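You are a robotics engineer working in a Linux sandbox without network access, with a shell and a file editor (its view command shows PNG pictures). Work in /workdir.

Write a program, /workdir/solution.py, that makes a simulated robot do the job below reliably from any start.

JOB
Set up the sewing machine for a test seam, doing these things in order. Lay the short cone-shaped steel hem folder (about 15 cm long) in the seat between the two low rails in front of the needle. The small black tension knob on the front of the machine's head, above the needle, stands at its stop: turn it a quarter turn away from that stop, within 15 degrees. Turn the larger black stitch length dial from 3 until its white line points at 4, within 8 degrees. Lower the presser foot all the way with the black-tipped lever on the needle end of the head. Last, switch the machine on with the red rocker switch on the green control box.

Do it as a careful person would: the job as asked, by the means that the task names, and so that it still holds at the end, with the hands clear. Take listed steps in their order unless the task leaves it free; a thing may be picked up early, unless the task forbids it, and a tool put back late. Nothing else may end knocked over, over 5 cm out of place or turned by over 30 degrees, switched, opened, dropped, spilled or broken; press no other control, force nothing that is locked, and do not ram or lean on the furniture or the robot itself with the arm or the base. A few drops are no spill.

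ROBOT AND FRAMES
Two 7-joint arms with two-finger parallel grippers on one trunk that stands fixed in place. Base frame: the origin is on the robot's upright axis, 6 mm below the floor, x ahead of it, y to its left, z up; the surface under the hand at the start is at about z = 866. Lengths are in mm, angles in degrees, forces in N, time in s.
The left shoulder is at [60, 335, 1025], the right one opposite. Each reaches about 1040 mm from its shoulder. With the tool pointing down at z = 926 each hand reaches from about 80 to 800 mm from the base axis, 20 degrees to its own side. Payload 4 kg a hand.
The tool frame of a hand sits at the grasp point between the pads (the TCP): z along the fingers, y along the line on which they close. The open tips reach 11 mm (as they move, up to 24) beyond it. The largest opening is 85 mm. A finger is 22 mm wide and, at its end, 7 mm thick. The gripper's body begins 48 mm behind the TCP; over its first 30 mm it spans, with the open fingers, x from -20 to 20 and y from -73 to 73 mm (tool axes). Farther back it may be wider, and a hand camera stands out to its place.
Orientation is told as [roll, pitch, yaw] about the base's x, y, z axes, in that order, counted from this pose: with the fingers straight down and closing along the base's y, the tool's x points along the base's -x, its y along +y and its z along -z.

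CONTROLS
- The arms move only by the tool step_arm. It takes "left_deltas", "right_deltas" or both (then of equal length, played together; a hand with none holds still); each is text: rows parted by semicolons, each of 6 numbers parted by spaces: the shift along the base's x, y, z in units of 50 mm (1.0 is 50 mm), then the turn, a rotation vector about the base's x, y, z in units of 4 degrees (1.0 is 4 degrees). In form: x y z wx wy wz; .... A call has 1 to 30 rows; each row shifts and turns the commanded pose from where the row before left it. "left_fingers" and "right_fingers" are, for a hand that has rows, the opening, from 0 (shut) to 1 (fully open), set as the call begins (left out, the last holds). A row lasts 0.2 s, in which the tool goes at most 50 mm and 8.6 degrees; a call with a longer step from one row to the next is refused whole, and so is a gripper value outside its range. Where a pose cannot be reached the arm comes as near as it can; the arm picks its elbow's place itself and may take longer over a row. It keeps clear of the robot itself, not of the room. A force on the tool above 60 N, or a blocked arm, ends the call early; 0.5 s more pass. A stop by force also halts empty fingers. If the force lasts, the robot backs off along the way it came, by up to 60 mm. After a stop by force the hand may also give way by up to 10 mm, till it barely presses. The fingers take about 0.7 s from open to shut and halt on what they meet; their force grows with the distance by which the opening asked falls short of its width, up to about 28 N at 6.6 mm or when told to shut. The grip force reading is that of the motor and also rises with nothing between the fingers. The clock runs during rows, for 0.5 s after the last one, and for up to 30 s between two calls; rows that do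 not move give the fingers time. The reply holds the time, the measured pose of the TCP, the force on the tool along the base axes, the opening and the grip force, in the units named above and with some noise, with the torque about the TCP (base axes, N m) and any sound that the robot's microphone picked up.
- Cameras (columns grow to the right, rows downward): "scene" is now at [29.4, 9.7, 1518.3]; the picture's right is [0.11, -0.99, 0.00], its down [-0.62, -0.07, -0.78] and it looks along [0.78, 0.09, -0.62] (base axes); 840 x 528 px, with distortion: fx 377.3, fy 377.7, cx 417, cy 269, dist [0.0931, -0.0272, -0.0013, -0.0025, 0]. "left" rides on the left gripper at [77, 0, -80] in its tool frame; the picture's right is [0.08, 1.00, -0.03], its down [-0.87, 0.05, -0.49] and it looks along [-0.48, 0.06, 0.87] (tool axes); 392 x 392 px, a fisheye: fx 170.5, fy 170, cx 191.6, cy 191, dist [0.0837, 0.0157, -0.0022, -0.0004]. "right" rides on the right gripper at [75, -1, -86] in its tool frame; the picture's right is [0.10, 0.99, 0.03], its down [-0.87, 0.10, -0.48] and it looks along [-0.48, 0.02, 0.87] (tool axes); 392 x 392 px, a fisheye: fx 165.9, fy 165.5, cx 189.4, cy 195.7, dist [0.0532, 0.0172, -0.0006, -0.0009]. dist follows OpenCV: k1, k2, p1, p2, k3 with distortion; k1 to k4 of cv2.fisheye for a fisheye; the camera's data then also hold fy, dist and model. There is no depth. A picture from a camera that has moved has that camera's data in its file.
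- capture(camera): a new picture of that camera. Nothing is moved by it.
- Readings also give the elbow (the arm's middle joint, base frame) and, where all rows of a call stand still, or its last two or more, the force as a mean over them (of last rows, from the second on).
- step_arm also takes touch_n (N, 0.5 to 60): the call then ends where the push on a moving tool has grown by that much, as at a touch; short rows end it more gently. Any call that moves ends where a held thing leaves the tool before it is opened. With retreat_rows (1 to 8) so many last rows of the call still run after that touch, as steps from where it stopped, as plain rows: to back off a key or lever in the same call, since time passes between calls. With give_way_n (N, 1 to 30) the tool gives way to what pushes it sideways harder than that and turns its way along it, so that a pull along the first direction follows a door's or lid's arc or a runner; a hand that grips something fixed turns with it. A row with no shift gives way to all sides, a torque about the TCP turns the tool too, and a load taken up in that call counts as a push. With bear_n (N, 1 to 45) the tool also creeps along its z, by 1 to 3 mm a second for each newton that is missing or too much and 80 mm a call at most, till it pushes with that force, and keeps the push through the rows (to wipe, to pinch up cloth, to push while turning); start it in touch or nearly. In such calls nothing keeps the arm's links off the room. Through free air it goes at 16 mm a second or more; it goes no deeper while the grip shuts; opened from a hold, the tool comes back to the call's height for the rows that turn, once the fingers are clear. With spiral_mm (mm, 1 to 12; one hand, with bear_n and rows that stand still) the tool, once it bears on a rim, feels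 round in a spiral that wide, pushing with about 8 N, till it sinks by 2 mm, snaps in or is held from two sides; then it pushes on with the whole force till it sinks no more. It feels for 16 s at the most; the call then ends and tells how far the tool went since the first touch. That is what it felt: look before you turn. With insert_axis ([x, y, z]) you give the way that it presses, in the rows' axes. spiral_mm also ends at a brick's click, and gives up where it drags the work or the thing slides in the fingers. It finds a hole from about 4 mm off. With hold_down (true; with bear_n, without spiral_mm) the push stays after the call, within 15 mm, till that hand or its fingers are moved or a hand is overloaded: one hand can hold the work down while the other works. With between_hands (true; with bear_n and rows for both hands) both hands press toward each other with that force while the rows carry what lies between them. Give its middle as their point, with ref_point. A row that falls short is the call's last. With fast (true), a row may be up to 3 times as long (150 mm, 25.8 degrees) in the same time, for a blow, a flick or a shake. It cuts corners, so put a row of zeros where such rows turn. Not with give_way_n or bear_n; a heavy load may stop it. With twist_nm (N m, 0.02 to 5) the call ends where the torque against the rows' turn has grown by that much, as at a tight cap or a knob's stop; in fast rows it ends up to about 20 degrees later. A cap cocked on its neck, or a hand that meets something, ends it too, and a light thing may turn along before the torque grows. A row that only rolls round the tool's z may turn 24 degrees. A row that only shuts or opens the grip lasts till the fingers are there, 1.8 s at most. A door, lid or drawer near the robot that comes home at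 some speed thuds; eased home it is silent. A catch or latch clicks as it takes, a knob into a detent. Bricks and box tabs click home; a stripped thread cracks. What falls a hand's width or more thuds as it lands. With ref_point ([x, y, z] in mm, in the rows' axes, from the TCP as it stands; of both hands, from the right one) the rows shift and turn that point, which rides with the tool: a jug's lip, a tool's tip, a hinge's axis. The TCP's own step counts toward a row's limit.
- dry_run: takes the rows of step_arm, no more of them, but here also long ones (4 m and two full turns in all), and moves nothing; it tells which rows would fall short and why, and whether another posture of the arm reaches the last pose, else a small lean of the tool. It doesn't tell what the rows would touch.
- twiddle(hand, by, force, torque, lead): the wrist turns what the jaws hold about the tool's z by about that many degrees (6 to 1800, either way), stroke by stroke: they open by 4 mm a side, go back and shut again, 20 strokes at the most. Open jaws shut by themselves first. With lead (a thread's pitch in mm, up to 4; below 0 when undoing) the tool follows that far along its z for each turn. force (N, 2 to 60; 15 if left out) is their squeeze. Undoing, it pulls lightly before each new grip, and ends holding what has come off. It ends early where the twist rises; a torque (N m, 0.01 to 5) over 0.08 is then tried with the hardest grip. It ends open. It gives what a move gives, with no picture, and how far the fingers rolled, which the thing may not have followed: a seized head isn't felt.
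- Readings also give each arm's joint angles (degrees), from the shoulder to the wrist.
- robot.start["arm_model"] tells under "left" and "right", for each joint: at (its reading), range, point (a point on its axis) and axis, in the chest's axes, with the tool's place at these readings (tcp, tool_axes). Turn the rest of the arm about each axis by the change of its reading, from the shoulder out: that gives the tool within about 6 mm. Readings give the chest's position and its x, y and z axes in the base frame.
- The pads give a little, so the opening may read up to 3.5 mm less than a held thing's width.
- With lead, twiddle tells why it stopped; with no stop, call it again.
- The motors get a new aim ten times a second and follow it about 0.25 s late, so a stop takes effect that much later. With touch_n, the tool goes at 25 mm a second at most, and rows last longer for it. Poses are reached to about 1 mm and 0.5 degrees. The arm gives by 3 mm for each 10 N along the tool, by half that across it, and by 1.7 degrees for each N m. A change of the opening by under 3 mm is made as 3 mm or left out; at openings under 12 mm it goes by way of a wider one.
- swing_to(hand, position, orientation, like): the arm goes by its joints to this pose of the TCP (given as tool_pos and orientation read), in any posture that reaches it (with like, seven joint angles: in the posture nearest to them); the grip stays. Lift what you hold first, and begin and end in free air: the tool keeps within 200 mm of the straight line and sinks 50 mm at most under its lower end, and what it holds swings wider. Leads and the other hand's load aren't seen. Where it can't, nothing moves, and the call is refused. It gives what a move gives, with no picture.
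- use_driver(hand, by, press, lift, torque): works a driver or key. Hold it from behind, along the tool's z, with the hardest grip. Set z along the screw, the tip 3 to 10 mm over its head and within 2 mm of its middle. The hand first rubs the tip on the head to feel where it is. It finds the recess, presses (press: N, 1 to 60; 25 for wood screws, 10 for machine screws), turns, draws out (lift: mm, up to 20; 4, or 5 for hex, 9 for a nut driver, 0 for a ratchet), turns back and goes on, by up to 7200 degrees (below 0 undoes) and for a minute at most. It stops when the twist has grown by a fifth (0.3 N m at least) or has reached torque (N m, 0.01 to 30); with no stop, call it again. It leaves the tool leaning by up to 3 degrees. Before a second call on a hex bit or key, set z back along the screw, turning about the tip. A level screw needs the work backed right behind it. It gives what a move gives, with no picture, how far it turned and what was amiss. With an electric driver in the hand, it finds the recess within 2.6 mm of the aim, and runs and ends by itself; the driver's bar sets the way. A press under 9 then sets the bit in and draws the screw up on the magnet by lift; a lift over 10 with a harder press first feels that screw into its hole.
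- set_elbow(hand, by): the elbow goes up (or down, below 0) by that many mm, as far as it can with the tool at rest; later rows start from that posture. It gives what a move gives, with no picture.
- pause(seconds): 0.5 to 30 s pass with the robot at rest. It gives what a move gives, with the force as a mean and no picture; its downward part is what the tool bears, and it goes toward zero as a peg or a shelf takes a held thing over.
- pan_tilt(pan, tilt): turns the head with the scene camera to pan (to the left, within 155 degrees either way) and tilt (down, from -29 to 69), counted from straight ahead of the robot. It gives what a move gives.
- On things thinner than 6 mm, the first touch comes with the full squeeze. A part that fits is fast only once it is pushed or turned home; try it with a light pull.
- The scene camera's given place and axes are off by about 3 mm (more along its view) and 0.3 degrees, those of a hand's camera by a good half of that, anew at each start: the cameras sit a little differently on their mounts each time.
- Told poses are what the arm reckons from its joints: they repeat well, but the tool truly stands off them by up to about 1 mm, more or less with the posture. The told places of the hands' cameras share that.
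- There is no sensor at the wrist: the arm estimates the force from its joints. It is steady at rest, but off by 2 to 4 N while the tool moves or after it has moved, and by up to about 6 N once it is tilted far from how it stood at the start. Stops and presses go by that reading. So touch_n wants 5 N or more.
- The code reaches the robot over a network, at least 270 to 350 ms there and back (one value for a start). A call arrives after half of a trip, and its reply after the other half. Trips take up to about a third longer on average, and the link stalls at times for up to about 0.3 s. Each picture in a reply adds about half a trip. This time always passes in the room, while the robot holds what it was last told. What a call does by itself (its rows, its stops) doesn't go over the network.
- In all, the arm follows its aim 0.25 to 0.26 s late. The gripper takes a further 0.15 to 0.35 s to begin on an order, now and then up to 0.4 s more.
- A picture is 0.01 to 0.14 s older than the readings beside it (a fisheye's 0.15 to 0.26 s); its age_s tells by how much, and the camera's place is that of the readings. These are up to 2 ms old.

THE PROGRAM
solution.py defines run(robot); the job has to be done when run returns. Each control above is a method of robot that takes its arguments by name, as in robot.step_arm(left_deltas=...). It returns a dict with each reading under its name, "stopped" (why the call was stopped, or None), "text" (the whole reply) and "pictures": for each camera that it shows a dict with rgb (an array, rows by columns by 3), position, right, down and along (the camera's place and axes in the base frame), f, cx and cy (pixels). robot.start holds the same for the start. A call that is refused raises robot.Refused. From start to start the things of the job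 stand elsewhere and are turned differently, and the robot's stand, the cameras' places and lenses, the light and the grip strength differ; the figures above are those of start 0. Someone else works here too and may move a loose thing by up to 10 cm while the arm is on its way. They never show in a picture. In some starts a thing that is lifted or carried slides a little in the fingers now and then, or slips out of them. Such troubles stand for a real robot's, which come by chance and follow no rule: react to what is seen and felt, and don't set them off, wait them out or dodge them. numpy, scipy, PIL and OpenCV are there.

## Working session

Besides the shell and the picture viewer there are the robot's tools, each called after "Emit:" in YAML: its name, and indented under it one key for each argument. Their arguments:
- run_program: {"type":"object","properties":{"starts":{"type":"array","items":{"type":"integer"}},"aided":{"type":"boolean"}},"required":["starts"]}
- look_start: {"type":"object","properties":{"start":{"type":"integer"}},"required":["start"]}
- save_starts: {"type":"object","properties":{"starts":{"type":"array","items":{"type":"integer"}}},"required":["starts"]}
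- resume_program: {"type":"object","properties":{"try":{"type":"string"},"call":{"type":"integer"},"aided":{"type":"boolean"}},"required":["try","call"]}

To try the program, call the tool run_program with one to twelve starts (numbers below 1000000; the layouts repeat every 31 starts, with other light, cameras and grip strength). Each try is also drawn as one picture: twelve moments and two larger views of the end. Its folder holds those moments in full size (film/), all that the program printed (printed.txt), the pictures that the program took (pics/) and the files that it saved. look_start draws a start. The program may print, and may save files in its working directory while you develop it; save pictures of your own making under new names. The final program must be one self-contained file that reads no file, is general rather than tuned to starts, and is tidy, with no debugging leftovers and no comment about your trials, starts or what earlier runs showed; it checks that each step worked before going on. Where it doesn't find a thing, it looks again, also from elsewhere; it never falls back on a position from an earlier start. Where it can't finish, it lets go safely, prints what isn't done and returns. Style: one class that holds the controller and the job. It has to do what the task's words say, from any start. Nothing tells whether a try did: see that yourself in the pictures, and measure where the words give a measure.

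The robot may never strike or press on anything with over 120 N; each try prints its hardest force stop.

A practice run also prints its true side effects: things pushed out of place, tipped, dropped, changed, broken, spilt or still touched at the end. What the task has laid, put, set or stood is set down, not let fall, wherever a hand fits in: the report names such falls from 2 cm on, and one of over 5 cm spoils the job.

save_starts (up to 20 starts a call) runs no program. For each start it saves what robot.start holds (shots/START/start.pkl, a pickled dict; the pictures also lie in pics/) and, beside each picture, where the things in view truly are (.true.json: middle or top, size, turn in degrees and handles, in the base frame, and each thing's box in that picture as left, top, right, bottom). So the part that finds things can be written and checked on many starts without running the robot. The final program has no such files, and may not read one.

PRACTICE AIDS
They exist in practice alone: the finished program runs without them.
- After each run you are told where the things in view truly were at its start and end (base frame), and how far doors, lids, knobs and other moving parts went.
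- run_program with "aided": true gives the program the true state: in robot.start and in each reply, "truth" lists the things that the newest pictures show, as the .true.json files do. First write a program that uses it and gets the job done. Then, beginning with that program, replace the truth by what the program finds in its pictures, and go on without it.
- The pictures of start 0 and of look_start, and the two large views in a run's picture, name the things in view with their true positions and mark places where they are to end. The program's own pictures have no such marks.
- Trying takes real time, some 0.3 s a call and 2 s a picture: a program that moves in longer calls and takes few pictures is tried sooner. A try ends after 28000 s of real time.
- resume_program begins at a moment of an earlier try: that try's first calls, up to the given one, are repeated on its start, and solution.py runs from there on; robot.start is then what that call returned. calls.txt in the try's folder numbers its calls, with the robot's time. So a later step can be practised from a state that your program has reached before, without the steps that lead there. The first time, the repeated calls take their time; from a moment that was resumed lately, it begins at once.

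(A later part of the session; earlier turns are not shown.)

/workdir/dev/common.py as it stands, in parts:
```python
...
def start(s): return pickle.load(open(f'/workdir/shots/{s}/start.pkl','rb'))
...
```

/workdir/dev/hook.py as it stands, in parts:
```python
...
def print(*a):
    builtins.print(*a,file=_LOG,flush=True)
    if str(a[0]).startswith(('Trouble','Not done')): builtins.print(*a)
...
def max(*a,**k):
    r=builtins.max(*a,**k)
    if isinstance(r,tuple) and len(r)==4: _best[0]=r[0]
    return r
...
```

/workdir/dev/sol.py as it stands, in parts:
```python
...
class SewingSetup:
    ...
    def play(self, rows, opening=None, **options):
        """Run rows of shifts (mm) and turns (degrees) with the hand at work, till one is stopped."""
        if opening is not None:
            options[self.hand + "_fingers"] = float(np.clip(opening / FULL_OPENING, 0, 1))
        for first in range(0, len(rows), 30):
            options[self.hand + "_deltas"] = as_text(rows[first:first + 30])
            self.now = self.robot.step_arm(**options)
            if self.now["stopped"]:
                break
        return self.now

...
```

```bash
cd /workdir && sed -n 324,648p dev/sol.py
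```

```text
    def turn_knob(self):
        """The knob bears no mark, so its turn is counted by the wrist that holds it."""
        hold = self.face_control(KNOB, 90)
        for _ in range(4):
            missing = 90 - self.turned[KNOB]
            if abs(missing) < 5:
                return
            self.twist_control(KNOB, missing, hold)
        raise RuntimeError(f"the knob has turned by {self.turned[KNOB]:.0f} degrees")

    def set_dial(self):
        """Read the white line, turn by what is missing and read it again."""
        hold = self.face_control(DIAL, 40)
        for _ in range(4):
            missing = wrap(DIAL_MARK_4 - self.dial_angle(self.capture(self.hand)))
            if abs(missing) < 3.5:
                return
            self.twist_control(DIAL, missing, hold)
        raise RuntimeError("the dial's line does not point at 4")

    def lower_foot(self):
        """Push the lever's paddle down its arc with shut fingers, then look at it."""
        def at(pitch, *points):
            return [self.fingertip_pose([x, LEVER_PIVOT[1] + 1, z], pitch) for x, z in points]

        view, over = (-90, 95), [(-45, 186), (14, 184)]
        arc = [(13, 168), (10, 160), (6, 150), (2, 138), (0, 125), (0, 101)]
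        pitch = self.engage([(rank, pitch, at(pitch, view, *over, arc[-1]))
                             for rank, pitch in enumerate((30, 36, 42))])
        self.move(at(pitch, view), opening=0)
        self.look_at_machine()
        self.move(at(pitch, *over), step=20)
        self.move(at(pitch, *arc), step=5, exact=False)
        is_home = self.press_home(*at(pitch, (0, 93.5)))
        self.move(at(pitch, (-50, 115), view), step=20)
        angle = self.best_angle(self.look_at_machine(), paddle_outline, range(-4, 64, 2))
        if not is_home or angle > 6:
            raise RuntimeError("the lever is not at its lower stop")

    def switch_on(self):
        """Press the rocker's far end, marked I, with shut fingers, then look at it."""
        def at(pitch, *points):
            return [self.fingertip_pose(ROCKER + [x, 0, z], pitch) for x, z in points]

        above, view, pressed = (-40, 85), (-55, 50), (12.5, 2)
        pitch = self.engage([(rank, pitch, at(pitch, above, view, pressed))
                             for rank, pitch in enumerate((60, 52, 45, 38))])
        for pose in at(pitch, above, view):
            self.move([pose], opening=0)
            self.look_at_machine()
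        self.move(at(pitch, (12.5, 28), (12.5, 13)), step=15)
        is_home = self.press_home(*at(pitch, pressed))
        self.move(at(pitch, view), step=20)
        angle = self.best_angle(self.capture(self.hand), rocker_outline, range(-16, 17, 2))
        self.move(at(pitch, above))
        if angle < (-2 if is_home else 3):
            raise RuntimeError("the rocker has not tipped to I")

    # ------------------------------------------------ knobs, lever, switch

    def control_pose(self, knob, gap, roll, hold):
        """The pads on a knob's axis, with their foremost corner gap mm short of its rim."""
        heading = turn(Z, self.frame[3])
        axes = heading @ turn(X, roll) @ hold
        lead = FINGER_HALF * (axes[:, 0] + axes[:, 2]) @ heading[:, 0]
        pads = to_base(self.frame, knob.middle) - (gap + lead) * heading[:, 0]
        return pads - (tip_length(knob.diameter) - FINGER_HALF) * axes[:, 2], axes

    def face_control(self, knob, degrees):
        """Bring a hand before a knob and look from both ends of the turn; the hold to use."""
        options = []
        for pitch, roll in itertools.product((0, 10, 20, 30, 38), (0, 40, -40)):
            hold = turn(X, roll) @ pointing(pitch)
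            stations = (VIEW_GAP, 1), (VIEW_GAP, -1), (-knob.depth, -1), (-knob.depth, 1), (VIEW_GAP, 1)
            route = [self.control_pose(knob, gap, side * degrees / 2, hold) for gap, side in stations]
            options.append(((pitch / 18) ** 2 + abs(roll) / 20, (hold, route[:2]), route))
        hold, views = self.engage(options)
        for view in views:
            self.move([view], opening=knob.diameter * self.frame[4] + 18)
            self.look_at_machine()
        return hold

    def twist_control(self, knob, degrees, hold):
        """Grip a knob, turn it clockwise, let go and back off."""
        width, axis = knob.diameter * self.frame[4], turn(Z, self.frame[3]) @ X
        self.move([self.control_pose(knob, 20, -degrees / 2, hold)], opening=width + 18)
        self.move([self.control_pose(knob, -knob.depth, -degrees / 2, hold)], step=5, touch_n=12)
        if abs(self.grip(0) - width) > 4:
            raise RuntimeError("the fingers did not close on the knob")
        before, count = self.pose(), int(abs(degrees) / 4) + 1
        self.play([np.r_[0, 0, 0, axis * degrees / count]] * count, twist_nm=1.2,
                  ref_point=(to_base(self.frame, knob.middle) - before[0]).tolist())
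        self.turned[knob] += row_between(before, self.pose())[3:] @ axis
        if abs(self.opening() - width) > 4:
            raise RuntimeError("the knob slipped from the fingers")
        self.grip(width + 18)
        self.shift(-(VIEW_GAP + knob.depth) * axis)

    def fingertip_pose(self, point, pitch):
        """Shut fingers with the lower edge of their tips at a point of the machine."""
        axes = pointing(pitch, self.frame[3])
        return to_base(self.frame, point) - axes @ [-FINGER_HALF, 0, tip_length(0)], axes

    def press_home(self, home):
        """Press down ever harder and rise again; whether the tool got home or a click was heard."""
        for force in (12, 20, 28, 35, 45):
            reply = self.play(np.zeros((12, 6)), bear_n=force, insert_axis=[0, 0, -1])
            is_home = "click" in str(reply.get("heard")) or self.pose()[0][2] < home[0][2] + 3.5
            if is_home:
                break
        self.shift((ARM_GIVE * force + 20) * Z)
        return is_home

    # ---------------------------------------------------------- the folder

    def seat_folder(self):
        """Move the folder, in as many grips as it takes, till it is seen in its seat."""
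        lie = None
        for _ in range(10):
            if lie is None:
                lie = self.search_folder()
            lie = self.shift_folder(lie)
            if lie is not None and self.is_seated(lie):
                return
        raise RuntimeError("the folder does not lie between the rails")

    def check_folder(self):
        """Lay the folder anew if someone has moved it meanwhile."""
        lie = self.spot_folder(next(self.table_views()), SEAT)
        if lie is None or self.apart(lie, SEAT) > 32:
            self.seat_folder()

    def search_folder(self):
        """Look for the folder from the head, then from a hand over several parts of the table."""
        for picture in itertools.chain(self.head_views(3), self.table_views()):
            lie = self.spot_folder(picture, TABLE_MIDDLE, reach=340)
            if lie is not None:
                return lie
        raise RuntimeError("the folder is not in sight")

    def table_views(self):
        """Pictures from a hand over the table, the first of them over the seat."""
        for x, y in ((-140, 0), (-330, -60), (-180, -190), (-220, 130)):
            position = to_base(self.frame, [x, y, 190])
            views = [(position, pointing(pitch, self.frame[3])) for pitch in (60, 80, 45)]
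            view = self.engage([(rank, view, [view]) for rank, view in enumerate(views)])
            self.move([view], opening=FULL_OPENING)
            yield self.capture(self.hand)

    @staticmethod
    def is_seated(lie):
        along, across, heading = lie - SEAT
        return abs(along) < 14 and abs(across) + 0.6 * abs(wrap(heading)) < 11

    def grip_pose(self, lie, hold, height=0.0, back=0.0):
        """The tool at the cone's wide end, with the tips' lowest corner at that height."""
        heading = turn(Z, self.frame[3] + lie[2])
        axes = heading @ hold
        spot = to_base(self.frame, [lie[0], lie[1], 0]) + heading @ FOLDER_GRIP * self.frame[4]
        corner = -FINGER_HALF * np.clip(4 * axes[2, 0], -1, 1)
        position = spot - axes @ [corner, 0, tip_length(FOLDER_WIDTH * self.frame[4]) + back]
        return position + (height + 26 * abs(axes[2, 1])) * Z, axes

    def carry_route(self, lie, goal, hold):
        return [self.grip_pose(lie + (goal - lie) * part, hold, CARRY_HEIGHT)
                for part in np.linspace(0.2, 1, 5)]

    def shift_options(self, lie):
        """Ways to move the folder: into its seat, or else toward lying straight in front of it."""
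        slants = (55, 48, 42, 36) if abs(lie[2]) < 32 else ()  # only a slanted hand fits under the head
        ways = [((55 - pitch) / 7, pointing(pitch), SEAT) for pitch in slants]
        turns = [(5, 0), (5.5, 360 * np.sign(lie[2])), (5.5, np.clip(lie[2], -22, 22)),
                 (10, lie[2] / 2), (12, lie[2])]
        for (drawback, heading), pitch, facing, lean in itertools.product(
                turns, (90, 70, 50), (0, 180), (0, 12, -12)):
            goal = np.array([self.standoff(), 0, heading])
            if self.apart(lie, goal) > 40:
                ways.append((drawback + ((90 - pitch) / 20) ** 2 + abs(lean) / 4,
                             turn(X, lean) @ pointing(pitch, facing), goal))
        for drawback, hold, goal in ways:
            route = [self.grip_pose(lie, hold, back=75), self.grip_pose(lie, hold),
                     *self.carry_route(lie, goal, hold), self.grip_pose(goal, hold)]
            if min(map(self.clearance, route)) > 4:
                yield drawback, (hold, goal), route

    def shift_folder(self, lie):
        """Pick the folder up and lay it down once; how it lies then, or None if not seen."""
        hold, goal = self.engage(self.shift_options(lie))
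        planned = lie
        for _ in range(4):
            self.move([self.grip_pose(lie, hold, back=75)], opening=FULL_OPENING)
            aimed, lie = lie, self.spot_folder(self.look_at_machine(), lie)
            if lie is None or self.apart(lie, planned) > 35:
                return lie
            if self.apart(lie, aimed) < 6:
                break
        if self.is_seated(lie):
            return lie
        if self.pick_folder(lie, hold) and self.carry_folder(lie, goal, hold):
            lie = goal
        self.release_folder()
        position, axes = self.pose()
        self.move([(position - 55 * axes[:, 2], axes)], opening=FULL_OPENING)
        return self.spot_folder(self.look_at_machine(), lie)

    @staticmethod
    def apart(lie, other):
        """How much two lies differ, a degree counting as a millimetre."""
        return np.linalg.norm(lie[:2] - other[:2]) + abs(wrap(lie[2] - other[2]))

    def pick_folder(self, lie, hold):
        """Feel for the table, grip just above it and lift; whether the folder came along."""
        width = FOLDER_WIDTH * self.frame[4]
        growth = (tip_length(width + 18) - tip_length(width)) * hold[2, 2]
        self.move([self.grip_pose(lie, hold, 24)], step=20, opening=width + 18)
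        self.move([self.grip_pose(lie, hold, 5)], step=4, exact=False, touch_n=7)
        if not self.now["stopped"]:
            self.shift(-18 * Z, step=1.5, touch_n=6)
        if self.pose()[0][2] > self.grip_pose(lie, hold, 8)[0][2]:
            return False
        self.shift((growth + 1.5) * Z)
        for _ in range(3):
            if self.grip(0) < width + 3.5:
                break
            self.grip(width + 18)  # a rail was caught as well: grip higher
            self.shift(2.5 * Z)
        self.holds_folder = abs(self.opening() - width) < 6
        if self.holds_folder:
            self.shift(CARRY_HEIGHT * Z)
        return self.still_holds()

    def still_holds(self):
        self.holds_folder &= self.opening() > 5
        return self.holds_folder and not self.now["stopped"]

    def carry_folder(self, lie, goal, hold):
        """Carry the folder low over the table; whether it is still held above its goal."""
        self.move(self.carry_route(lie, goal, hold), step=20, exact=False)
        return self.still_holds()

    def release_folder(self):
        """Set down what is held, open a little and lift the fingers off."""
        if self.holds_folder and self.grip(0) > 5:
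            self.shift(-(CARRY_HEIGHT + 15) * Z, step=2, touch_n=6)
        self.grip(max(self.opening(), FOLDER_WIDTH * self.frame[4]) + 10)
        self.holds_folder = False
        self.shift(25 * Z)

    def let_go(self):
        if self.hand is None:
            return
        if self.holds_folder:
            self.release_folder()
        elif self.opening() > 5:
            self.grip(self.opening() + 15)
        self.shift(-45 * self.pose()[1][:, 2])
        self.withdraw()

    # -------------------------------------------------------------- seeing

    def capture(self, camera):
        """A picture with its camera's place, corrected by what is known of its mount."""
        shot = self.robot.capture(camera=camera)["pictures"][camera]
        picture = dict(shot, camera=camera, rgb=np.asarray(shot["rgb"], np.float32),
                       told=(np.array(shot["position"]),
                             np.array([shot["right"], shot["down"], shot["along"]])))
        if camera in SIDE:
            picture.update(tool=self.pose(camera), opening=self.now[camera + "_grip_width"])
        return self.mounted(picture, self.mounts[camera])

    @staticmethod
    def mounted(picture, mount):
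        position, axes = picture["told"]
        return dict(picture, position=position + mount[:3] @ axes,
                    axes=Rotation.from_rotvec(mount[3:], degrees=True).as_matrix() @ axes)

    def head_views(self, count):
        """Pictures from the head with both arms aside: ahead first, then around."""
        self.withdraw()
        for hand in sorted(set(SIDE) - self.parked, key=lambda hand: SIDE[hand] * self.bearing):
            self.park(hand)
        for pan, tilt in ((0, 42), (-20, 50), (20, 50), (-50, 40), (50, 40))[:count]:
            self.now = self.robot.pan_tilt(pan=float(self.bearing + pan), tilt=tilt)
            yield self.capture("scene")

    def find_machine(self):
        """Find the machine from the head, then measure its distance and size from a hand."""
        for picture in self.head_views(5):
            self.sightings = []
            score, self.frame = self.guess_frame(picture)
            if score > 0.4 and self.align(picture, (4, 2)):
                break
        else:
            raise RuntimeError("the machine is not in sight")
        surveys = [[(to_base(self.frame, place), pointing(pitch, self.frame[3], roll))
                    for place, pitch, roll in (([-230, -20, 230], 48, 0), ([-180, -aside, 190], 40, 20),
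                                               ([-140, 10, 160], 42, -20))] for aside in (150, 80, 10)]
        for view in self.engage([(rank, views, views) for rank, views in enumerate(surveys)]):
            self.move([view], opening=FULL_OPENING)
            picture = self.capture(self.hand)
            shifts = 3.0 * np.array(list(itertools.product(range(-8, 9), repeat=3)))
            scores = contrast(picture, self.frame, MACHINE_OUTLINE, 4, shifts)
            self.frame[:3] += shifts[np.argmax(scores - 0.001 * np.linalg.norm(shifts, axis=1))]
            if not self.align(picture, (5, 3, 2)):
                raise RuntimeError("the hand's camera does not show the machine where expected")

    @staticmethod
    def guess_frame(picture):
        """Try the greenest spots as the maker's label; the best score and its frame."""
        blurred = cv2.GaussianBlur(picture["rgb"], (0, 0), sigmaX=9, sigmaY=3) + 15
        green = np.log(blurred[..., 1] / blurred[..., 0])
        rows, columns = np.nonzero(green == maximum_filter(green, 21))
        offsets = np.array(list(itertools.product([0], range(-30, 31, 6), (-5, 0, 5))))
        guesses = [(0.0, None)]
        for peak in np.argsort(-green[rows, columns])[:8]:
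            ray = ray_through(picture, np.array([columns[peak], rows[peak]]))
            if not -0.8 < ray[2] < -0.2:
                continue
            bearing = np.degrees(np.arctan2(ray[1], ray[0]))
            for scale, heading in itertools.product(np.arange(0.89, 1.125, 0.01),
                                                    bearing + np.arange(-42, 43, 3.5)):
                distance = ((BENCH_HEIGHT + LABEL[2]) * scale - picture["position"][2]) / ray[2]
                frame = np.r_[picture["position"] + distance * ray, heading, scale]
                frame[:3] = to_base(frame, -LABEL)
                shifts = offsets @ turn(Z, heading).T
```

```bash
cd /workdir && cat > solution.py <<'EOF'
def run(robot):
    print(robot.start["stopped"])
    print(robot.start["text"])
EOF
cat runs/020_start379/calls.txt | tr '\n' ';' | sed 's/step_arm/S/g; s/capture/C/g'
```

```text
1 8.0 s swing_to;2 16.1 s swing_to;3 17.6 s pan_tilt;4 18.0 s C;5 25.5 s swing_to;6 25.8 s dry_run;7 27.1 s S;8 27.4 s C;9 29.7 s S;10 30.0 s C;11 32.6 s S;12 32.9 s C;13 35.0 s S;14 39.6 s swing_to;15 40.9 s pan_tilt;16 41.2 s C;17 50.6 s swing_to;18 50.9 s dry_run;19 52.9 s S;20 53.2 s C;21 56.0 s S;22 57.8 s S;23 60.6 s S;24 61.6 s S;25 63.9 s S;26 65.5 s S;27 69.3 s S;28 70.9 s S;29 76.0 s S;30 77.9 s S;31 79.3 s S;32 80.5 s S;33 80.8 s C;34 84.0 s S;35 89.6 s swing_to;36 89.9 s dry_run;37 92.1 s S;38 92.4 s C;39 96.2 s S;40 96.5 s C;41 97.8 s S;42 99.9 s S;43 102.1 s S;44 107.5 s S;45 109.7 s S;46 111.5 s S;47 113.8 s S;48 117.1 s swing_to;49 117.4 s dry_run;50 119.6 s S;51 119.9 s C;52 122.3 s S;53 122.6 s C;54 123.3 s C;55 124.5 s S;56 126.5 s S;57 128.7 s S;58 131.5 s S;59 133.5 s S;60 135.3 s S;61 135.7 s C;62 138.1 s S;63 144.2 s swing_to;64 144.6 s dry_run;65 147.2 s S;66 147.5 s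 C;67 150.5 s S;68 155.3 s S;69 158.5 s S;70 160.9 s S;71 162.9 s S;72 163.2 s C;73 165.5 s S;74 172.1 s swing_to;75 172.4 s dry_run;76 173.8 s S;77 174.2 s C;78 176.9 s S;79 180.8 s swing_to;80 185.2 s swing_to;81 185.5 s dry_run;82 187.3 s S;83 187.6 s C;84 189.4 s S;85 189.8 s C;86 192.2 s S;87 195.4 s S;88 196.8 s S;89 198.6 s S;90 200.4 s S;91 200.7 s C;92 202.3 s S;93 204.1 s S;
```

Emit:
resume_program:
  try: "020_start379"
  call: 88
  aided: true

```text
start 379: the program ran to its end; ended at 197 s after 0 calls; force stops 1, the hardest at 60 N; side effects: power switch is still touched; picture: runs/022_start379/film.png
truly, at the start (base frame, mm): short hem folder middle [538.0, 193.0, 868.0], turned -160.0 degrees; folder seat top [789.0, 243.0, 860.0], turned -96.0 degrees; thread tension knob middle [826.0, 231.0, 972.0], turned to 0.0 degrees (shut 0.0, open 180.0); stitch length dial middle [790.0, -2.0, 982.0], turned to 40.0 degrees (shut 0.0, open 120.0); presser foot lever middle [867.0, 298.0, 1005.0], turned to 60.0 degrees (shut 0.0, open 60.0); power switch middle [748.0, -132.0, 904.0], turned to -12.0 degrees (shut -12.0, open 12.0); flat screwdriver middle [600.0, -49.0, 873.0], turned -131.0 degrees; sew button middle [742.0, -188.0, 905.0], slid to -0.0 (shut 0.0, open 5.0); cut tape length middle [594.0, -350.0, 859.0], its own corners [[638.0, -228.0, 859.0], [577.0, -221.0, 859.0], [550.0, -472.0, 859.0], [611.0, -479.0, 859.0]], 100% lying open; handwheel middle [844.0, -116.0, 1037.0], turned to 0.0 degrees (shut 0.0, open 360.0); reverse lever middle [779.0, 15.0, 924.0], turned to -0.0 degrees (shut 0.0, open 22.0); bobbin winder lever middle [856.0, 27.0, 1096.0], turned to 36.0 degrees (shut 36.0, open -14.0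)
truly, at the end (base frame, mm): short hem folder middle [790.0, 244.0, 869.0], turned 173.0 degrees; folder seat top [789.0, 243.0, 860.0], turned -96.0 degrees; thread tension knob middle [826.0, 231.0, 972.0], turned to 88.8 degrees (shut 0.0, open 180.0); stitch length dial middle [790.0, -2.0, 982.0], turned to 81.0 degrees (shut 0.0, open 120.0); presser foot lever middle [863.0, 299.0, 955.0], turned to -0.0 degrees (shut 0.0, open 60.0); power switch middle [749.0, -132.0, 904.0], turned to 12.0 degrees (shut -12.0, open 12.0); sew button middle [742.0, -188.0, 905.0], slid to -0.0 (shut 0.0, open 5.0); control box cable middle [843.0, -114.0, 864.0]; handwheel middle [844.0, -116.0, 1037.0], turned to 0.0 degrees (shut 0.0, open 360.0); reverse lever middle [779.0, 15.0, 924.0], turned to -0.0 degrees (shut 0.0, open 22.0); flat screwdriver middle [600.0, -49.0, 873.0], turned -131.0 degrees; empty bobbin middle [733.0, -353.0, 864.0], turned -71.0 degrees; sewing machine cord middle [965.0, -220.0, 863.0]; bobbin winder lever middle [856.0, 27.0, 1096.0], turned to 36.0 degrees (shut 36.0, open -14.0); cut tape length middle [594.0, -350.0, 859.0], its own corners [[638.0, -228.0, 859.0], [577.0, -221.0, 859.0], [550.0, -472.0, 859.0], [611.0, -479.0, 859.0]], 100% lying open; sewing machine plug middle [1089.0, -267.0, 918.0], turned -96.0 degrees
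truly, parts that move: thread tension knob turns from 0 (shut) to 180 (open) degrees: 0 at the start, 0 to 88.8 on the way, 88.8 at the end; stitch length dial turns from 0 (shut) to 120 (open) degrees: 40 at the start, 40 to 81 on the way, 81 at the end; presser foot lever turns from 0 (shut) to 60 (open) degrees: 60 at the start, -0 to 60 on the way, -0 at the end; power switch turns from -12 (shut) to 12 (open) degrees: -12 at the start, -12 to 12 on the way, 12 at the end; sew button slides from 0 (shut) to 5 (open) mm: -0 at the start, -0 to -0 on the way, -0 at the end; handwheel turns from 0 (shut) to 360 (open) degrees: 0 at the start, 0 to 0 on the way, 0 at the end; reverse lever turns from 0 (shut) to 22 (open) degrees: -0 at the start, -0 to -0 on the way, -0 at the end; bobbin winder lever turns from 36 (shut) to -14 (open) degrees: 36 at the start, 36 to 36 on the way, 36 at the end
stopped in row 3 (right hand): the force on the tool passed its limit at 60 N (the readings are from after the stop); the commanded pose is now the measured one
time: 196.8
left_tool_pos: [251.3, 500.5, 1220.0]
left_orientation: [-0.1, 10.0, -141.7]
left_ft_force: [0.0, 0.0, -0.6]
left_mean force: [0.4, -0.09, -0.77]
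left_wrist_torque: [-0.18, -0.04, 0.0]
left_grip_width: 85.1
left_gripper_force: 0.0
left_joint angles: [-39.6, -13.6, 2.1, 86.8, 0.0, 96.9, 3.4]
left_elbow: [-18.8, 271.0, 1434.0]
right_tool_pos: [759.5, -133.0, 931.6]
right_orientation: [-0.7, 30.8, 173.5]
right_ft_force: [1.2, 1.1, -0.3]
right_mean force: [-4.91, -0.52, 13.01]
right_wrist_torque: [-0.14, 0.02, 0.05]
right_grip_width: 0.0
right_gripper_force: 41.9
right_joint angles: [20.3, 44.4, -1.6, 69.7, 22.5, 39.9, -41.5]
right_elbow: [337.9, -233.2, 1325.9]
right joints allow a turn about the tool's z of: [180.0, -240.0]
chest position: [0.1, 0.0, 1024.8]
chest axes: [[1.0, 0.0, 0.0], [0.0, 1.0, 0.0], [0.0, 0.0, 1.0]]
head pan, tilt: [15.4, 42.0]
heard: click
stops so far: 1, the hardest at 60 N
stopped in row 3 (right hand): the force on the tool passed its limit at 60 N (the readings are from after the stop); the commanded pose is now the measured one
```

```bash
cd /workdir && cp dev/sol.py solution.py && for f in runs/*/log.txt; do n=$(grep -c "switch_on/press_home \[" $f); m=$(grep -c "lower_foot/press_home \[" $f); if [ $n -gt 0 ]; then echo "$f sw $n lever $m: $(grep 'switch_on/press_home \[' $f | sed 's/.*\] F\([0-9]*\) w.*/\1/' | tr '\n' ' ') | $(grep 'lower_foot/press_home \[' $f | sed 's/.*\] F\([0-9]*\) w.*/\1/' | tr '\n' ' ')"; fi; done; grep -n "def press_home" -A22 dev/sol_b.py; cat dev/hook.py
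```

```text
runs/019_start43/log.txt sw 3 lever 1: 13 21 29  | 13 
runs/019_start44/log.txt sw 4 lever 1: 13 22 31 38  | 13 
runs/019_start94/log.txt sw 2 lever 1: 11 20  | 13 
runs/021_start379/log.txt sw 1 lever 1: 9  | 13 
427:    def press_home(self, home, tolerance):
428-        """Press down bit by bit and rise again; whether the tool stalled at home or after a click."""
429-        heights, home_height = [self.pose()[0][2]], home[0][2]
430-        clicked = is_home = False
431-        while len(heights) < 28 and not is_home:
432-            reply = self.shift(-PRESS_STEP * Z, step=PRESS_STEP / 2)
433-            clicked |= "click" in str(reply.get("heard"))
434-            heights.append(self.pose()[0][2])
435-            stalled = len(heights) > 2 and heights[-3] - heights[-1] < 1.2
436-            is_home = stalled and (clicked or heights[-1] < home_height + tolerance)
437-            force = np.linalg.norm(reply[self.hand + "_ft_force"])
438-            if reply["stopped"] or force > 52 or heights[-1] < home_height - 8:
439-                break
440-        self.shift((PRESS_STEP * len(heights) + 10) * Z)
441-        return is_home
442-
443-    # ---------------------------------------------------------- the folder
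444-
445-    def seat_folder(self):
446-        """Move the folder, in as many grips as it takes, till it is seen in its seat."""
447-        lie = None
448-        for _ in range(10):
449-            if lie is None:


# ---- development harness
import pickle, time, traceback, zlib
np.set_printoptions(precision=1, suppress=True, linewidth=200)
_MODEL={('folder seat','top'):[-45.1,7.64,1.62],('thread tension knob','centre'):[-7.72,-0.18,114.0],('thread tension knob','pivot'):[-0.32,-0.14,114.0],
('stitch length dial','centre'):[-17.89,-236.46,123.7],('stitch length dial','pivot'):[-9.81,-236.55,123.7],('presser foot lever','pivot'):[68,65.31,118.9],
('power switch','pivot'):[-45.01,-371.28,43.53]}
import builtins
_LOG=open('log.txt','w')
def print(*a):
    builtins.print(*a,file=_LOG,flush=True)
    if str(a[0]).startswith(('Trouble','Not done')): builtins.print(*a)
def _who():
    return '/'.join(f.name for f in traceback.extract_stack()[:-2] if f.name in vars(SewingSetup) and f.name not in('run','attempt','play','capture','seat_folder'))
class _Proxy:
    def __init__(s,r):
        s._r=r;s.start=r.start;s.Refused=r.Refused;s.T={};s.job=None;s.note(r.start)
    def note(s,r):
        s.fresh={t['name']:t for t in r.get('truth') or []};s.T.update(s.fresh)
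    def __getattr__(s,n):
        def f(**k):
            try: r=getattr(s._r,n)(**k)
            except s.Refused as e:
                print('  REFUSED',n,_who(),str(e)[:200]);raise
            s.note(r);j=s.job
            h=k.get('hand') or j.hand
            if n=='dry_run' and 'short' in r['text']: print('  DRY',r['text'][:200])
            if 'time' in r and h:
                p=np.array(r[h+'_tool_pos']);p=j.to_machine(p) if j.frame is not None else p
                ex={a:b for a,b in r.items() if a not in s.start and not any(w in a for w in('joints allow','stopped','mean force','truth'))}
                print('  t%.0f'%r['time'],h[0],_who(),p,'F%.0f'%np.linalg.norm(r[h+'_ft_force']),'w',r[h+'_grip_width'],'q',np.round(r[h+'_joint angles']).astype(int).tolist(),'ez%.0f'%(r[h+'_elbow'][2]-(j.frame[2] if j.frame is not None else 0)),('STOP '+r['stopped'][:110]) if r['stopped'] else '',('EXTRA %s'%ex) if ex else '')
            return r
        return f
class Dev(SewingSetup):
    def __init__(s,robot):
        px=_Proxy(robot);px.job=s;super().__init__(px);s.shots=[];s.F=None
        T=px.T;keys=[k for k in _MODEL if k[0] in T]
        if keys:
            A=np.array([_MODEL[k] for k in keys]);B=np.array([T[k[0]][k[1]] for k in keys]);a=A-A.mean(0);b=B-B.mean(0)
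            yaw=np.degrees(np.arctan2((a[:,0]*b[:,1]-a[:,1]*b[:,0]).sum(),(a[:,:2]*b[:,:2]).sum()));R=turn(Z,yaw)
            sc=((a@R.T)*b).sum()/(a*a).sum();s.F=np.r_[B.mean(0)-sc*R@A.mean(0),yaw,sc]
    def capture(s,camera):
        p=super().capture(camera)
        s.shots.append(dict(tag=_who(),cam=camera,pic=dict(p,rgb=p['rgb'].astype(np.uint8)),T=dict(s.robot.fresh),F=s.F,frame=None if s.frame is None else s.frame.copy(),t=s.now['time']))
        return p
    def align(s,p,r):
        t=time.process_time();ok=super().align(p,r)
        print('ALIGN',len(s.shots)-1,p['camera'],ok,len(s.sightings[-1][1]) if ok else 0,'%.1fs'%(time.process_time()-t),s.frame[:4],'%.3f'%s.frame[4],*(('err',*[to_base(s.frame,q)-to_base(s.F,q) for q in(KNOB.middle,DIAL.middle,ROCKER)]) if s.F is not None else ()))
        return ok
    def dial_angle(s,p):
        a=super().dial_angle(p);print('DIAL %.1f'%(a+60),s.robot.T.get('stitch length dial',{}).get('now'));return a
    def best_angle(s,p,o,an):
        a=super().best_angle(p,o,an);print('ANGLE',o.__name__,a);return a
    def engage(s,o):
        r=super().engage(o);print('PLAN',_who(),' '.join(str(r).split()).replace('array','')[:110]);return r
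    def true_lie(s):
        f=s.robot.T.get('short hem folder')
        return None if f is None else np.r_[s.to_machine(np.array(f['centre']))[:2],wrap(f['yaw']+180-s.frame[3])]
    def spot_folder(s,p,*a,**k):
        t=time.process_time();r=super().spot_folder(p,*a,**k);print('SPOT',len(s.shots)-1,p['camera'],'%.2f'%_best[0],r,'true',s.true_lie(),s.robot.T.get('short hem folder',{}).get('tilt'),'%.1fs'%(time.process_time()-t));return r
_best=[0]
def max(*a,**k):
    r=builtins.max(*a,**k)
    if isinstance(r,tuple) and len(r)==4: _best[0]=r[0]
    return r
def run(robot):
    j=Dev(robot)
    try: j.run()
    finally:
        pickle.dump(j.shots,open('shots.pkl','wb'));print('END t',j.now['time'],'knob',j.turned[KNOB])
```

```bash
cd /workdir && tail -18 runs/019_start44/log.txt; tail -14 runs/019_start44/calls.txt
```

```text
  t273 r switch_on/engage/engage/swing [-200.5 -371.5  235.9] F2 w 85.2 q [-48, 2, 3, 105, -34, 54, 67] ez580  
PLAN switch_on 60
  t275 r switch_on/move [ -88.1 -371.3  155.2] F3 w 0.0 q [-38, 19, -2, 97, -25, 42, 52] ez560  
ALIGN 20 right True 41 0.3s [ 636.9 -203.9  864.7    0.4] 0.994 err [-1.5 -0.4 -0.1] [-1.1 -0.  -0.2] [-0.8  0.1 -0. ]
  t277 r switch_on/move [-102.8 -370.6  120.4] F2 w 0.0 q [-40, 20, -4, 103, -28, 36, 57] ez556  
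ALIGN 21 right True 38 0.3s [ 636.9 -203.9  864.7    0.5] 0.993 err [-1.5 -0.4 -0.2] [-1.   0.1 -0.2] [-0.7  0.3 -0. ]
  t280 r switch_on/move [ -34.7 -372.1   83.1] F2 w 0.0 q [-34, 29, -3, 96, -26, 33, 52] ez528  
  t283 r switch_on/press_home [ -34.8 -371.7   79.5] F13 w 0.0 q [-35, 29, -4, 96, -27, 31, 53] ez528  
  t287 r switch_on/press_home [ -34.9 -371.7   79.4] F22 w 0.0 q [-35, 29, -4, 97, -27, 31, 53] ez528  
  t290 r switch_on/press_home [ -35.  -371.7   79.3] F31 w 0.0 q [-36, 29, -5, 97, -27, 30, 54] ez528  
  t293 r switch_on/press_home [ -34.  -371.8   74.3] F38 w 0.0 q [-36, 30, -6, 98, -28, 29, 54] ez526  EXTRA {'heard': 'click'}
  t296 r switch_on/press_home/shift [ -34.5 -371.4  110.3] F2 w 0.0 q [-34, 27, -3, 93, -24, 36, 49] ez535  
  t297 r switch_on/move [-103.4 -371.1  120.8] F2 w 0.0 q [-42, 20, -5, 104, -28, 36, 57] ez557  
ANGLE rocker_outline 6.745389966905541
  t299 r switch_on/move [ -87.4 -371.8  154.5] F2 w 0.0 q [-38, 19, -3, 97, -24, 42, 51] ez558  
  t301 r withdraw/move [-200.9 -371.8  236.4] F2 w 0.0 q [-52, 2, -1, 105, -33, 54, 66] ez580  
The machine is set up.
END t 300.8 knob 89.79931468393627
107 275.2 s step_arm
108 275.6 s capture
109 277.3 s step_arm
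110 277.6 s capture
111 280.1 s step_arm
112 283.4 s step_arm
113 286.6 s step_arm
114 289.9 s step_arm
115 293.2 s step_arm
116 295.5 s step_arm
117 297.2 s step_arm
118 297.6 s capture
119 299.0 s step_arm
120 300.8 s step_arm
```

```bash
cd /workdir && cat > dev/presstest.py <<'EOF'
import numpy as np
def rows(r): return "; ".join(" ".join(f"{v:.4f}" for v in np.array(x)/[50,50,50,4,4,4]) for x in r)
class T:
    def __init__(s,robot,hand,heading):
        s.r=robot;s.now=robot.start;s.h=hand;s.p0=s.pos();s.ax=np.array([np.cos(np.radians(heading)),np.sin(np.radians(heading)),0])
    def pos(s): return np.array(s.now[s.h+'_tool_pos'])
    def play(s,r,**k):
        s.now=s.r.step_arm(**{s.h+'_deltas':rows(r)},**k);return s.now
    def shift(s,by,step=10,**k):
        n=max(1,int(np.ceil(np.linalg.norm(by)/step)));return s.play([np.r_[by/n,0,0,0]]*n,**k)
    def goto(s,p):
        s.shift(p+[0,0,15]-s.pos(),20);s.shift(p-s.pos(),8)
    def bear(s,levels,n):
        out=[]
        for f in levels:
            r=s.play(np.zeros((n,6)),bear_n=f,insert_axis=[0,0,-1]);out.append('%d:%.0f'%(f,np.linalg.norm(r[s.h+'_ft_force'])))
            if r['stopped']: out.append('STOP '+r['stopped'][28:80])
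            if 'click' in str(r.get('heard')): out.append('click');break
        s.shift(np.array([0,0,1.2*f+20]));return out
    def steady(s,depth,step):
        r=s.shift(np.array([0,0,-depth]),step);out=['%.0f'%np.linalg.norm(r[s.h+'_ft_force']),str(r.get('heard')),str(r['stopped'])[:120],'%.1f'%(s.pos()[2]-s.p0[2])]
        s.shift(np.array([0,0,50.]));return out
def run(robot):
    t=T(robot,'right',HEADING)
    for name,f in VARIANTS:
        for i in range(N):
            t.goto(t.p0-25*t.ax*(i%2));print(name,i%2,*f(t))
EOF
cat dev/presstest.py > solution.py; cat >> solution.py <<'EOF'
HEADING=0.5;N=8
VARIANTS=[('A',lambda t:t.bear((12,20,28,35,45),12)),('45',lambda t:t.bear((12,45),12)),('S',lambda t:t.steady(30,1))]
EOF
```

```text
(no output)
```

Emit:
resume_program:
  try: "019_start44"
  call: 111
  aided: true

```text
start 44: the program ran to its end; ended at 630 s after 135 calls; force stops 0; side effects: none; picture: runs/023_start44/film.png
truly, at the start (base frame, mm): short hem folder middle [370.0, -356.0, 874.0], turned -168.0 degrees; folder seat top [593.0, -196.0, 866.0], turned -90.0 degrees; thread tension knob middle [631.0, -204.0, 978.0], turned to 0.0 degrees (shut 0.0, open 180.0); stitch length dial middle [622.0, -439.0, 988.0], turned to 40.0 degrees (shut 0.0, open 120.0); presser foot lever middle [664.0, -132.0, 1012.0], turned to 60.0 degrees (shut 0.0, open 60.0); power switch middle [595.0, -573.0, 911.0], turned to -12.0 degrees (shut -12.0, open 12.0); lid middle [460.0, -621.0, 990.0], turned 8.0 degrees; canvas test swatch middle [534.0, 66.0, 866.0], its own corners [[434.0, 98.0, 865.0], [438.0, 31.0, 865.0], [632.0, 38.0, 866.0], [629.0, 103.0, 865.0]], 100% lying open; oil bottle middle [460.0, -621.0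, 929.0], turned 8.0 degrees; flat screwdriver middle [499.0, -428.0, 880.0], turned -125.0 degrees; bobbin winder lever middle [684.0, -403.0, 1102.0], turned to 36.0 degrees (shut 36.0, open -14.0); reverse lever middle [609.0, -424.0, 930.0], turned to -0.0 degrees (shut 0.0, open 22.0); presser foot middle [697.0, -184.0, 913.0], slid to 11.6 (shut 0.0, open 14.0); handwheel middle [689.0, -547.0, 1043.0], turned to 0.0 degrees (shut 0.0, open 360.0); bobbin slide plate middle [686.0, -129.0, 866.0], slid to 0.0 (shut 0.0, open 80.0); sew button middle [596.0, -630.0, 912.0], slid to -0.0 (shut 0.0, open 5.0)
truly, at the end (base frame, mm): short hem folder middle [593.0, -196.0, 876.0], turned -180.0 degrees; folder seat top [593.0, -196.0, 866.0], turned -90.0 degrees; thread tension knob middle [631.0, -204.0, 978.0], turned to 89.0 degrees (shut 0.0, open 180.0); stitch length dial middle [622.0, -439.0, 988.0], turned to 79.1 degrees (shut 0.0, open 120.0); presser foot lever middle [660.0, -132.0, 961.0], turned to -0.0 degrees (shut 0.0, open 60.0); power switch middle [596.0, -573.0, 911.0], turned to 11.4 degrees (shut -12.0, open 12.0); sew button middle [596.0, -630.0, 912.0], slid to -0.0 (shut 0.0, open 5.0); lid middle [460.0, -621.0, 990.0], turned 8.0 degrees; handwheel middle [689.0, -547.0, 1043.0], turned to 0.0 degrees (shut 0.0, open 360.0); oil bottle middle [460.0, -621.0, 929.0], turned 8.0 degrees; control box cable middle [687.0, -544.0, 870.0]; reverse lever middle [609.0, -424.0, 930.0], turned to -0.0 degrees (shut 0.0, open 22.0); flat screwdriver middle [499.0, -428.0, 880.0], turned -125.0 degrees; bobbin winder lever middle [684.0, -403.0, 1102.0], turned to 36.0 degrees (shut 36.0, open -14.0); empty bobbin middle [658.0, -793.0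, 870.0], turned -43.0 degrees; sewing machine cord middle [820.0, -636.0, 869.0]
truly, parts that move: thread tension knob turns from 0 (shut) to 180 (open) degrees: 0 at the start, 0 to 89 on the way, 89 at the end; stitch length dial turns from 0 (shut) to 120 (open) degrees: 40 at the start, 39.8 to 79.1 on the way, 79.1 at the end; presser foot lever turns from 0 (shut) to 60 (open) degrees: 60 at the start, -0 to 60 on the way, -0 at the end; power switch turns from -12 (shut) to 12 (open) degrees: -12 at the start, -12 to 12 on the way, 11.4 at the end; bobbin winder lever turns from 36 (shut) to -14 (open) degrees: 36 at the start, 36 to 36 on the way, 36 at the end; reverse lever turns from 0 (shut) to 22 (open) degrees: -0 at the start, -0 to -0 on the way, -0 at the end; presser foot slides from 0 (shut) to 14 (open) mm: 11.6 at the start, -0 to 11.6 on the way, -0 at the end; handwheel turns from 0 (shut) to 360 (open) degrees: 0 at the start, 0 to 0 on the way, 0 at the end
A 0 12:13 20:21 28:32 35:37 click
A 1 12:14 20:21 28:30 35:38 45:49
A 0 12:13 20:22 28:30 35:38 45:48
A 1 12:13 20:22 28:29 35:37 45:47
A 0 12:13 20:23 28:30 35:37 45:48
A 1 12:12 20:21 28:30 35:38 45:48
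A 0 12:14 20:21 28:30 35:38 45:49
A 1 12:12 20:21 28:30 35:38 45:49
45 0 12:13 45:48
45 1 12:12 45:49
45 0 12:12 45:48
45 1 12:14 45:48
45 0 12:14 45:49
45 1 12:13 45:48
45 0 12:12 45:49
45 1 12:12 45:49
S 0 31 None None -8.6
S 1 40 None None -3.5
S 0 32 None None -8.4
S 1 40 None None -3.6
S 0 31 None None -8.5
S 1 42 None None -3.5
S 0 31 None None -8.5
S 1 41 None None -3.5
```

```bash
cd /workdir && sed -i 's/t.p0-25\*t.ax/t.p0-BACK*t.ax/' dev/presstest.py; cat dev/presstest.py > solution.py; cat >> solution.py <<'EOF'
HEADING=0.5;N=8;BACK=29
VARIANTS=[('A',lambda t:t.bear((12,20,28,35,45),12)),('45',lambda t:t.bear((12,45),12)),('S',lambda t:t.steady(30,1))]
EOF
```

```text
(no output)
```

Emit:
resume_program:
  try: "019_start44"
  call: 111
  aided: true

```text
start 44: the program ran to its end; ended at 608 s after 131 calls; force stops 7, the hardest at 93 N; side effects: none; picture: runs/024_start44/film.png
truly, at the start (base frame, mm): short hem folder middle [370.0, -356.0, 874.0], turned -168.0 degrees; folder seat top [593.0, -196.0, 866.0], turned -90.0 degrees; thread tension knob middle [631.0, -204.0, 978.0], turned to 0.0 degrees (shut 0.0, open 180.0); stitch length dial middle [622.0, -439.0, 988.0], turned to 40.0 degrees (shut 0.0, open 120.0); presser foot lever middle [664.0, -132.0, 1012.0], turned to 60.0 degrees (shut 0.0, open 60.0); power switch middle [595.0, -573.0, 911.0], turned to -12.0 degrees (shut -12.0, open 12.0); lid middle [460.0, -621.0, 990.0], turned 8.0 degrees; canvas test swatch middle [534.0, 66.0, 866.0], its own corners [[434.0, 98.0, 865.0], [438.0, 31.0, 865.0], [632.0, 38.0, 866.0], [629.0, 103.0, 865.0]], 100% lying open; oil bottle middle [460.0, -621.0, 929.0], turned 8.0 degrees; flat screwdriver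 middle [499.0, -428.0, 880.0], turned -125.0 degrees; bobbin winder lever middle [684.0, -403.0, 1102.0], turned to 36.0 degrees (shut 36.0, open -14.0); reverse lever middle [609.0, -424.0, 930.0], turned to -0.0 degrees (shut 0.0, open 22.0); presser foot middle [697.0, -184.0, 913.0], slid to 11.6 (shut 0.0, open 14.0); handwheel middle [689.0, -547.0, 1043.0], turned to 0.0 degrees (shut 0.0, open 360.0); bobbin slide plate middle [686.0, -129.0, 866.0], slid to 0.0 (shut 0.0, open 80.0); sew button middle [596.0, -630.0, 912.0], slid to -0.0 (shut 0.0, open 5.0)
truly, at the end (base frame, mm): short hem folder middle [593.0, -196.0, 876.0], turned -180.0 degrees; folder seat top [593.0, -196.0, 866.0], turned -90.0 degrees; thread tension knob middle [631.0, -204.0, 978.0], turned to 89.0 degrees (shut 0.0, open 180.0); stitch length dial middle [622.0, -439.0, 988.0], turned to 79.1 degrees (shut 0.0, open 120.0); presser foot lever middle [660.0, -132.0, 961.0], turned to -0.0 degrees (shut 0.0, open 60.0); power switch middle [596.0, -573.0, 911.0], turned to 11.5 degrees (shut -12.0, open 12.0); sew button middle [596.0, -630.0, 912.0], slid to -0.0 (shut 0.0, open 5.0); lid middle [460.0, -621.0, 990.0], turned 8.0 degrees; oil bottle middle [460.0, -621.0, 929.0], turned 8.0 degrees; handwheel middle [689.0, -547.0, 1043.0], turned to 0.0 degrees (shut 0.0, open 360.0); control box cable middle [687.0, -544.0, 870.0]; reverse lever middle [609.0, -424.0, 930.0], turned to -0.0 degrees (shut 0.0, open 22.0); flat screwdriver middle [499.0, -428.0, 880.0], turned -125.0 degrees; bobbin winder lever middle [684.0, -403.0, 1102.0], turned to 36.0 degrees (shut 36.0, open -14.0); empty bobbin middle [658.0, -793.0, 870.0], turned -43.0 degrees; sewing machine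 cord middle [820.0, -636.0, 869.0]
truly, parts that move: thread tension knob turns from 0 (shut) to 180 (open) degrees: 0 at the start, 0 to 89 on the way, 89 at the end; stitch length dial turns from 0 (shut) to 120 (open) degrees: 40 at the start, 40 to 79.1 on the way, 79.1 at the end; presser foot lever turns from 0 (shut) to 60 (open) degrees: 60 at the start, -0 to 60 on the way, -0 at the end; power switch turns from -12 (shut) to 12 (open) degrees: -12 at the start, -12 to 12 on the way, 11.5 at the end; bobbin winder lever turns from 36 (shut) to -14 (open) degrees: 36 at the start, 36 to 36 on the way, 36 at the end; reverse lever turns from 0 (shut) to 22 (open) degrees: -0 at the start, -0 to -0 on the way, -0 at the end; presser foot slides from 0 (shut) to 14 (open) mm: 11.6 at the start, 11.6 to 11.6 on the way, 11.6 at the end; handwheel turns from 0 (shut) to 360 (open) degrees: 0 at the start, 0 to 0 on the way, 0 at the end
A 0 12:13 20:21 28:32 35:37 click
A 1 12:13 20:20 28:30 35:37 45:49 click
A 0 12:12 20:21 28:30 35:2 STOP ): the force on the tool passed its limit at 61 N (t click
A 1 12:14 20:21 28:30 35:38 45:4 STOP ): the force on the tool passed its limit at 83 N (t click
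A 0 12:13 20:22 28:30 35:2 STOP ): the force on the tool passed its limit at 60 N (t click
A 1 12:12 20:20 28:29 35:38 45:50 click
A 0 12:13 20:23 28:31 35:38 click
A 1 12:12 20:20 28:31 35:39 click
45 0 12:12 45:47 click
45 1 12:13 45:6 STOP ): the force on the tool passed its limit at 80 N (t click
45 0 12:12 45:1 STOP ): the force on the tool passed its limit at 60 N (t click
45 1 12:12 45:5 STOP ): the force on the tool passed its limit at 85 N (t click
45 0 12:14 45:48 click
45 1 12:12 45:51 click
45 0 12:13 45:47 click
45 1 12:13 45:5 STOP ): the force on the tool passed its limit at 93 N (t click
S 0 28 click None -9.7
S 1 36 click None -10.6
S 0 27 click None -9.6
S 1 44 None None -3.7
S 0 32 None None -9.3
S 1 34 click None -10.4
S 0 29 click None -9.5
S 1 44 None None -3.6
```

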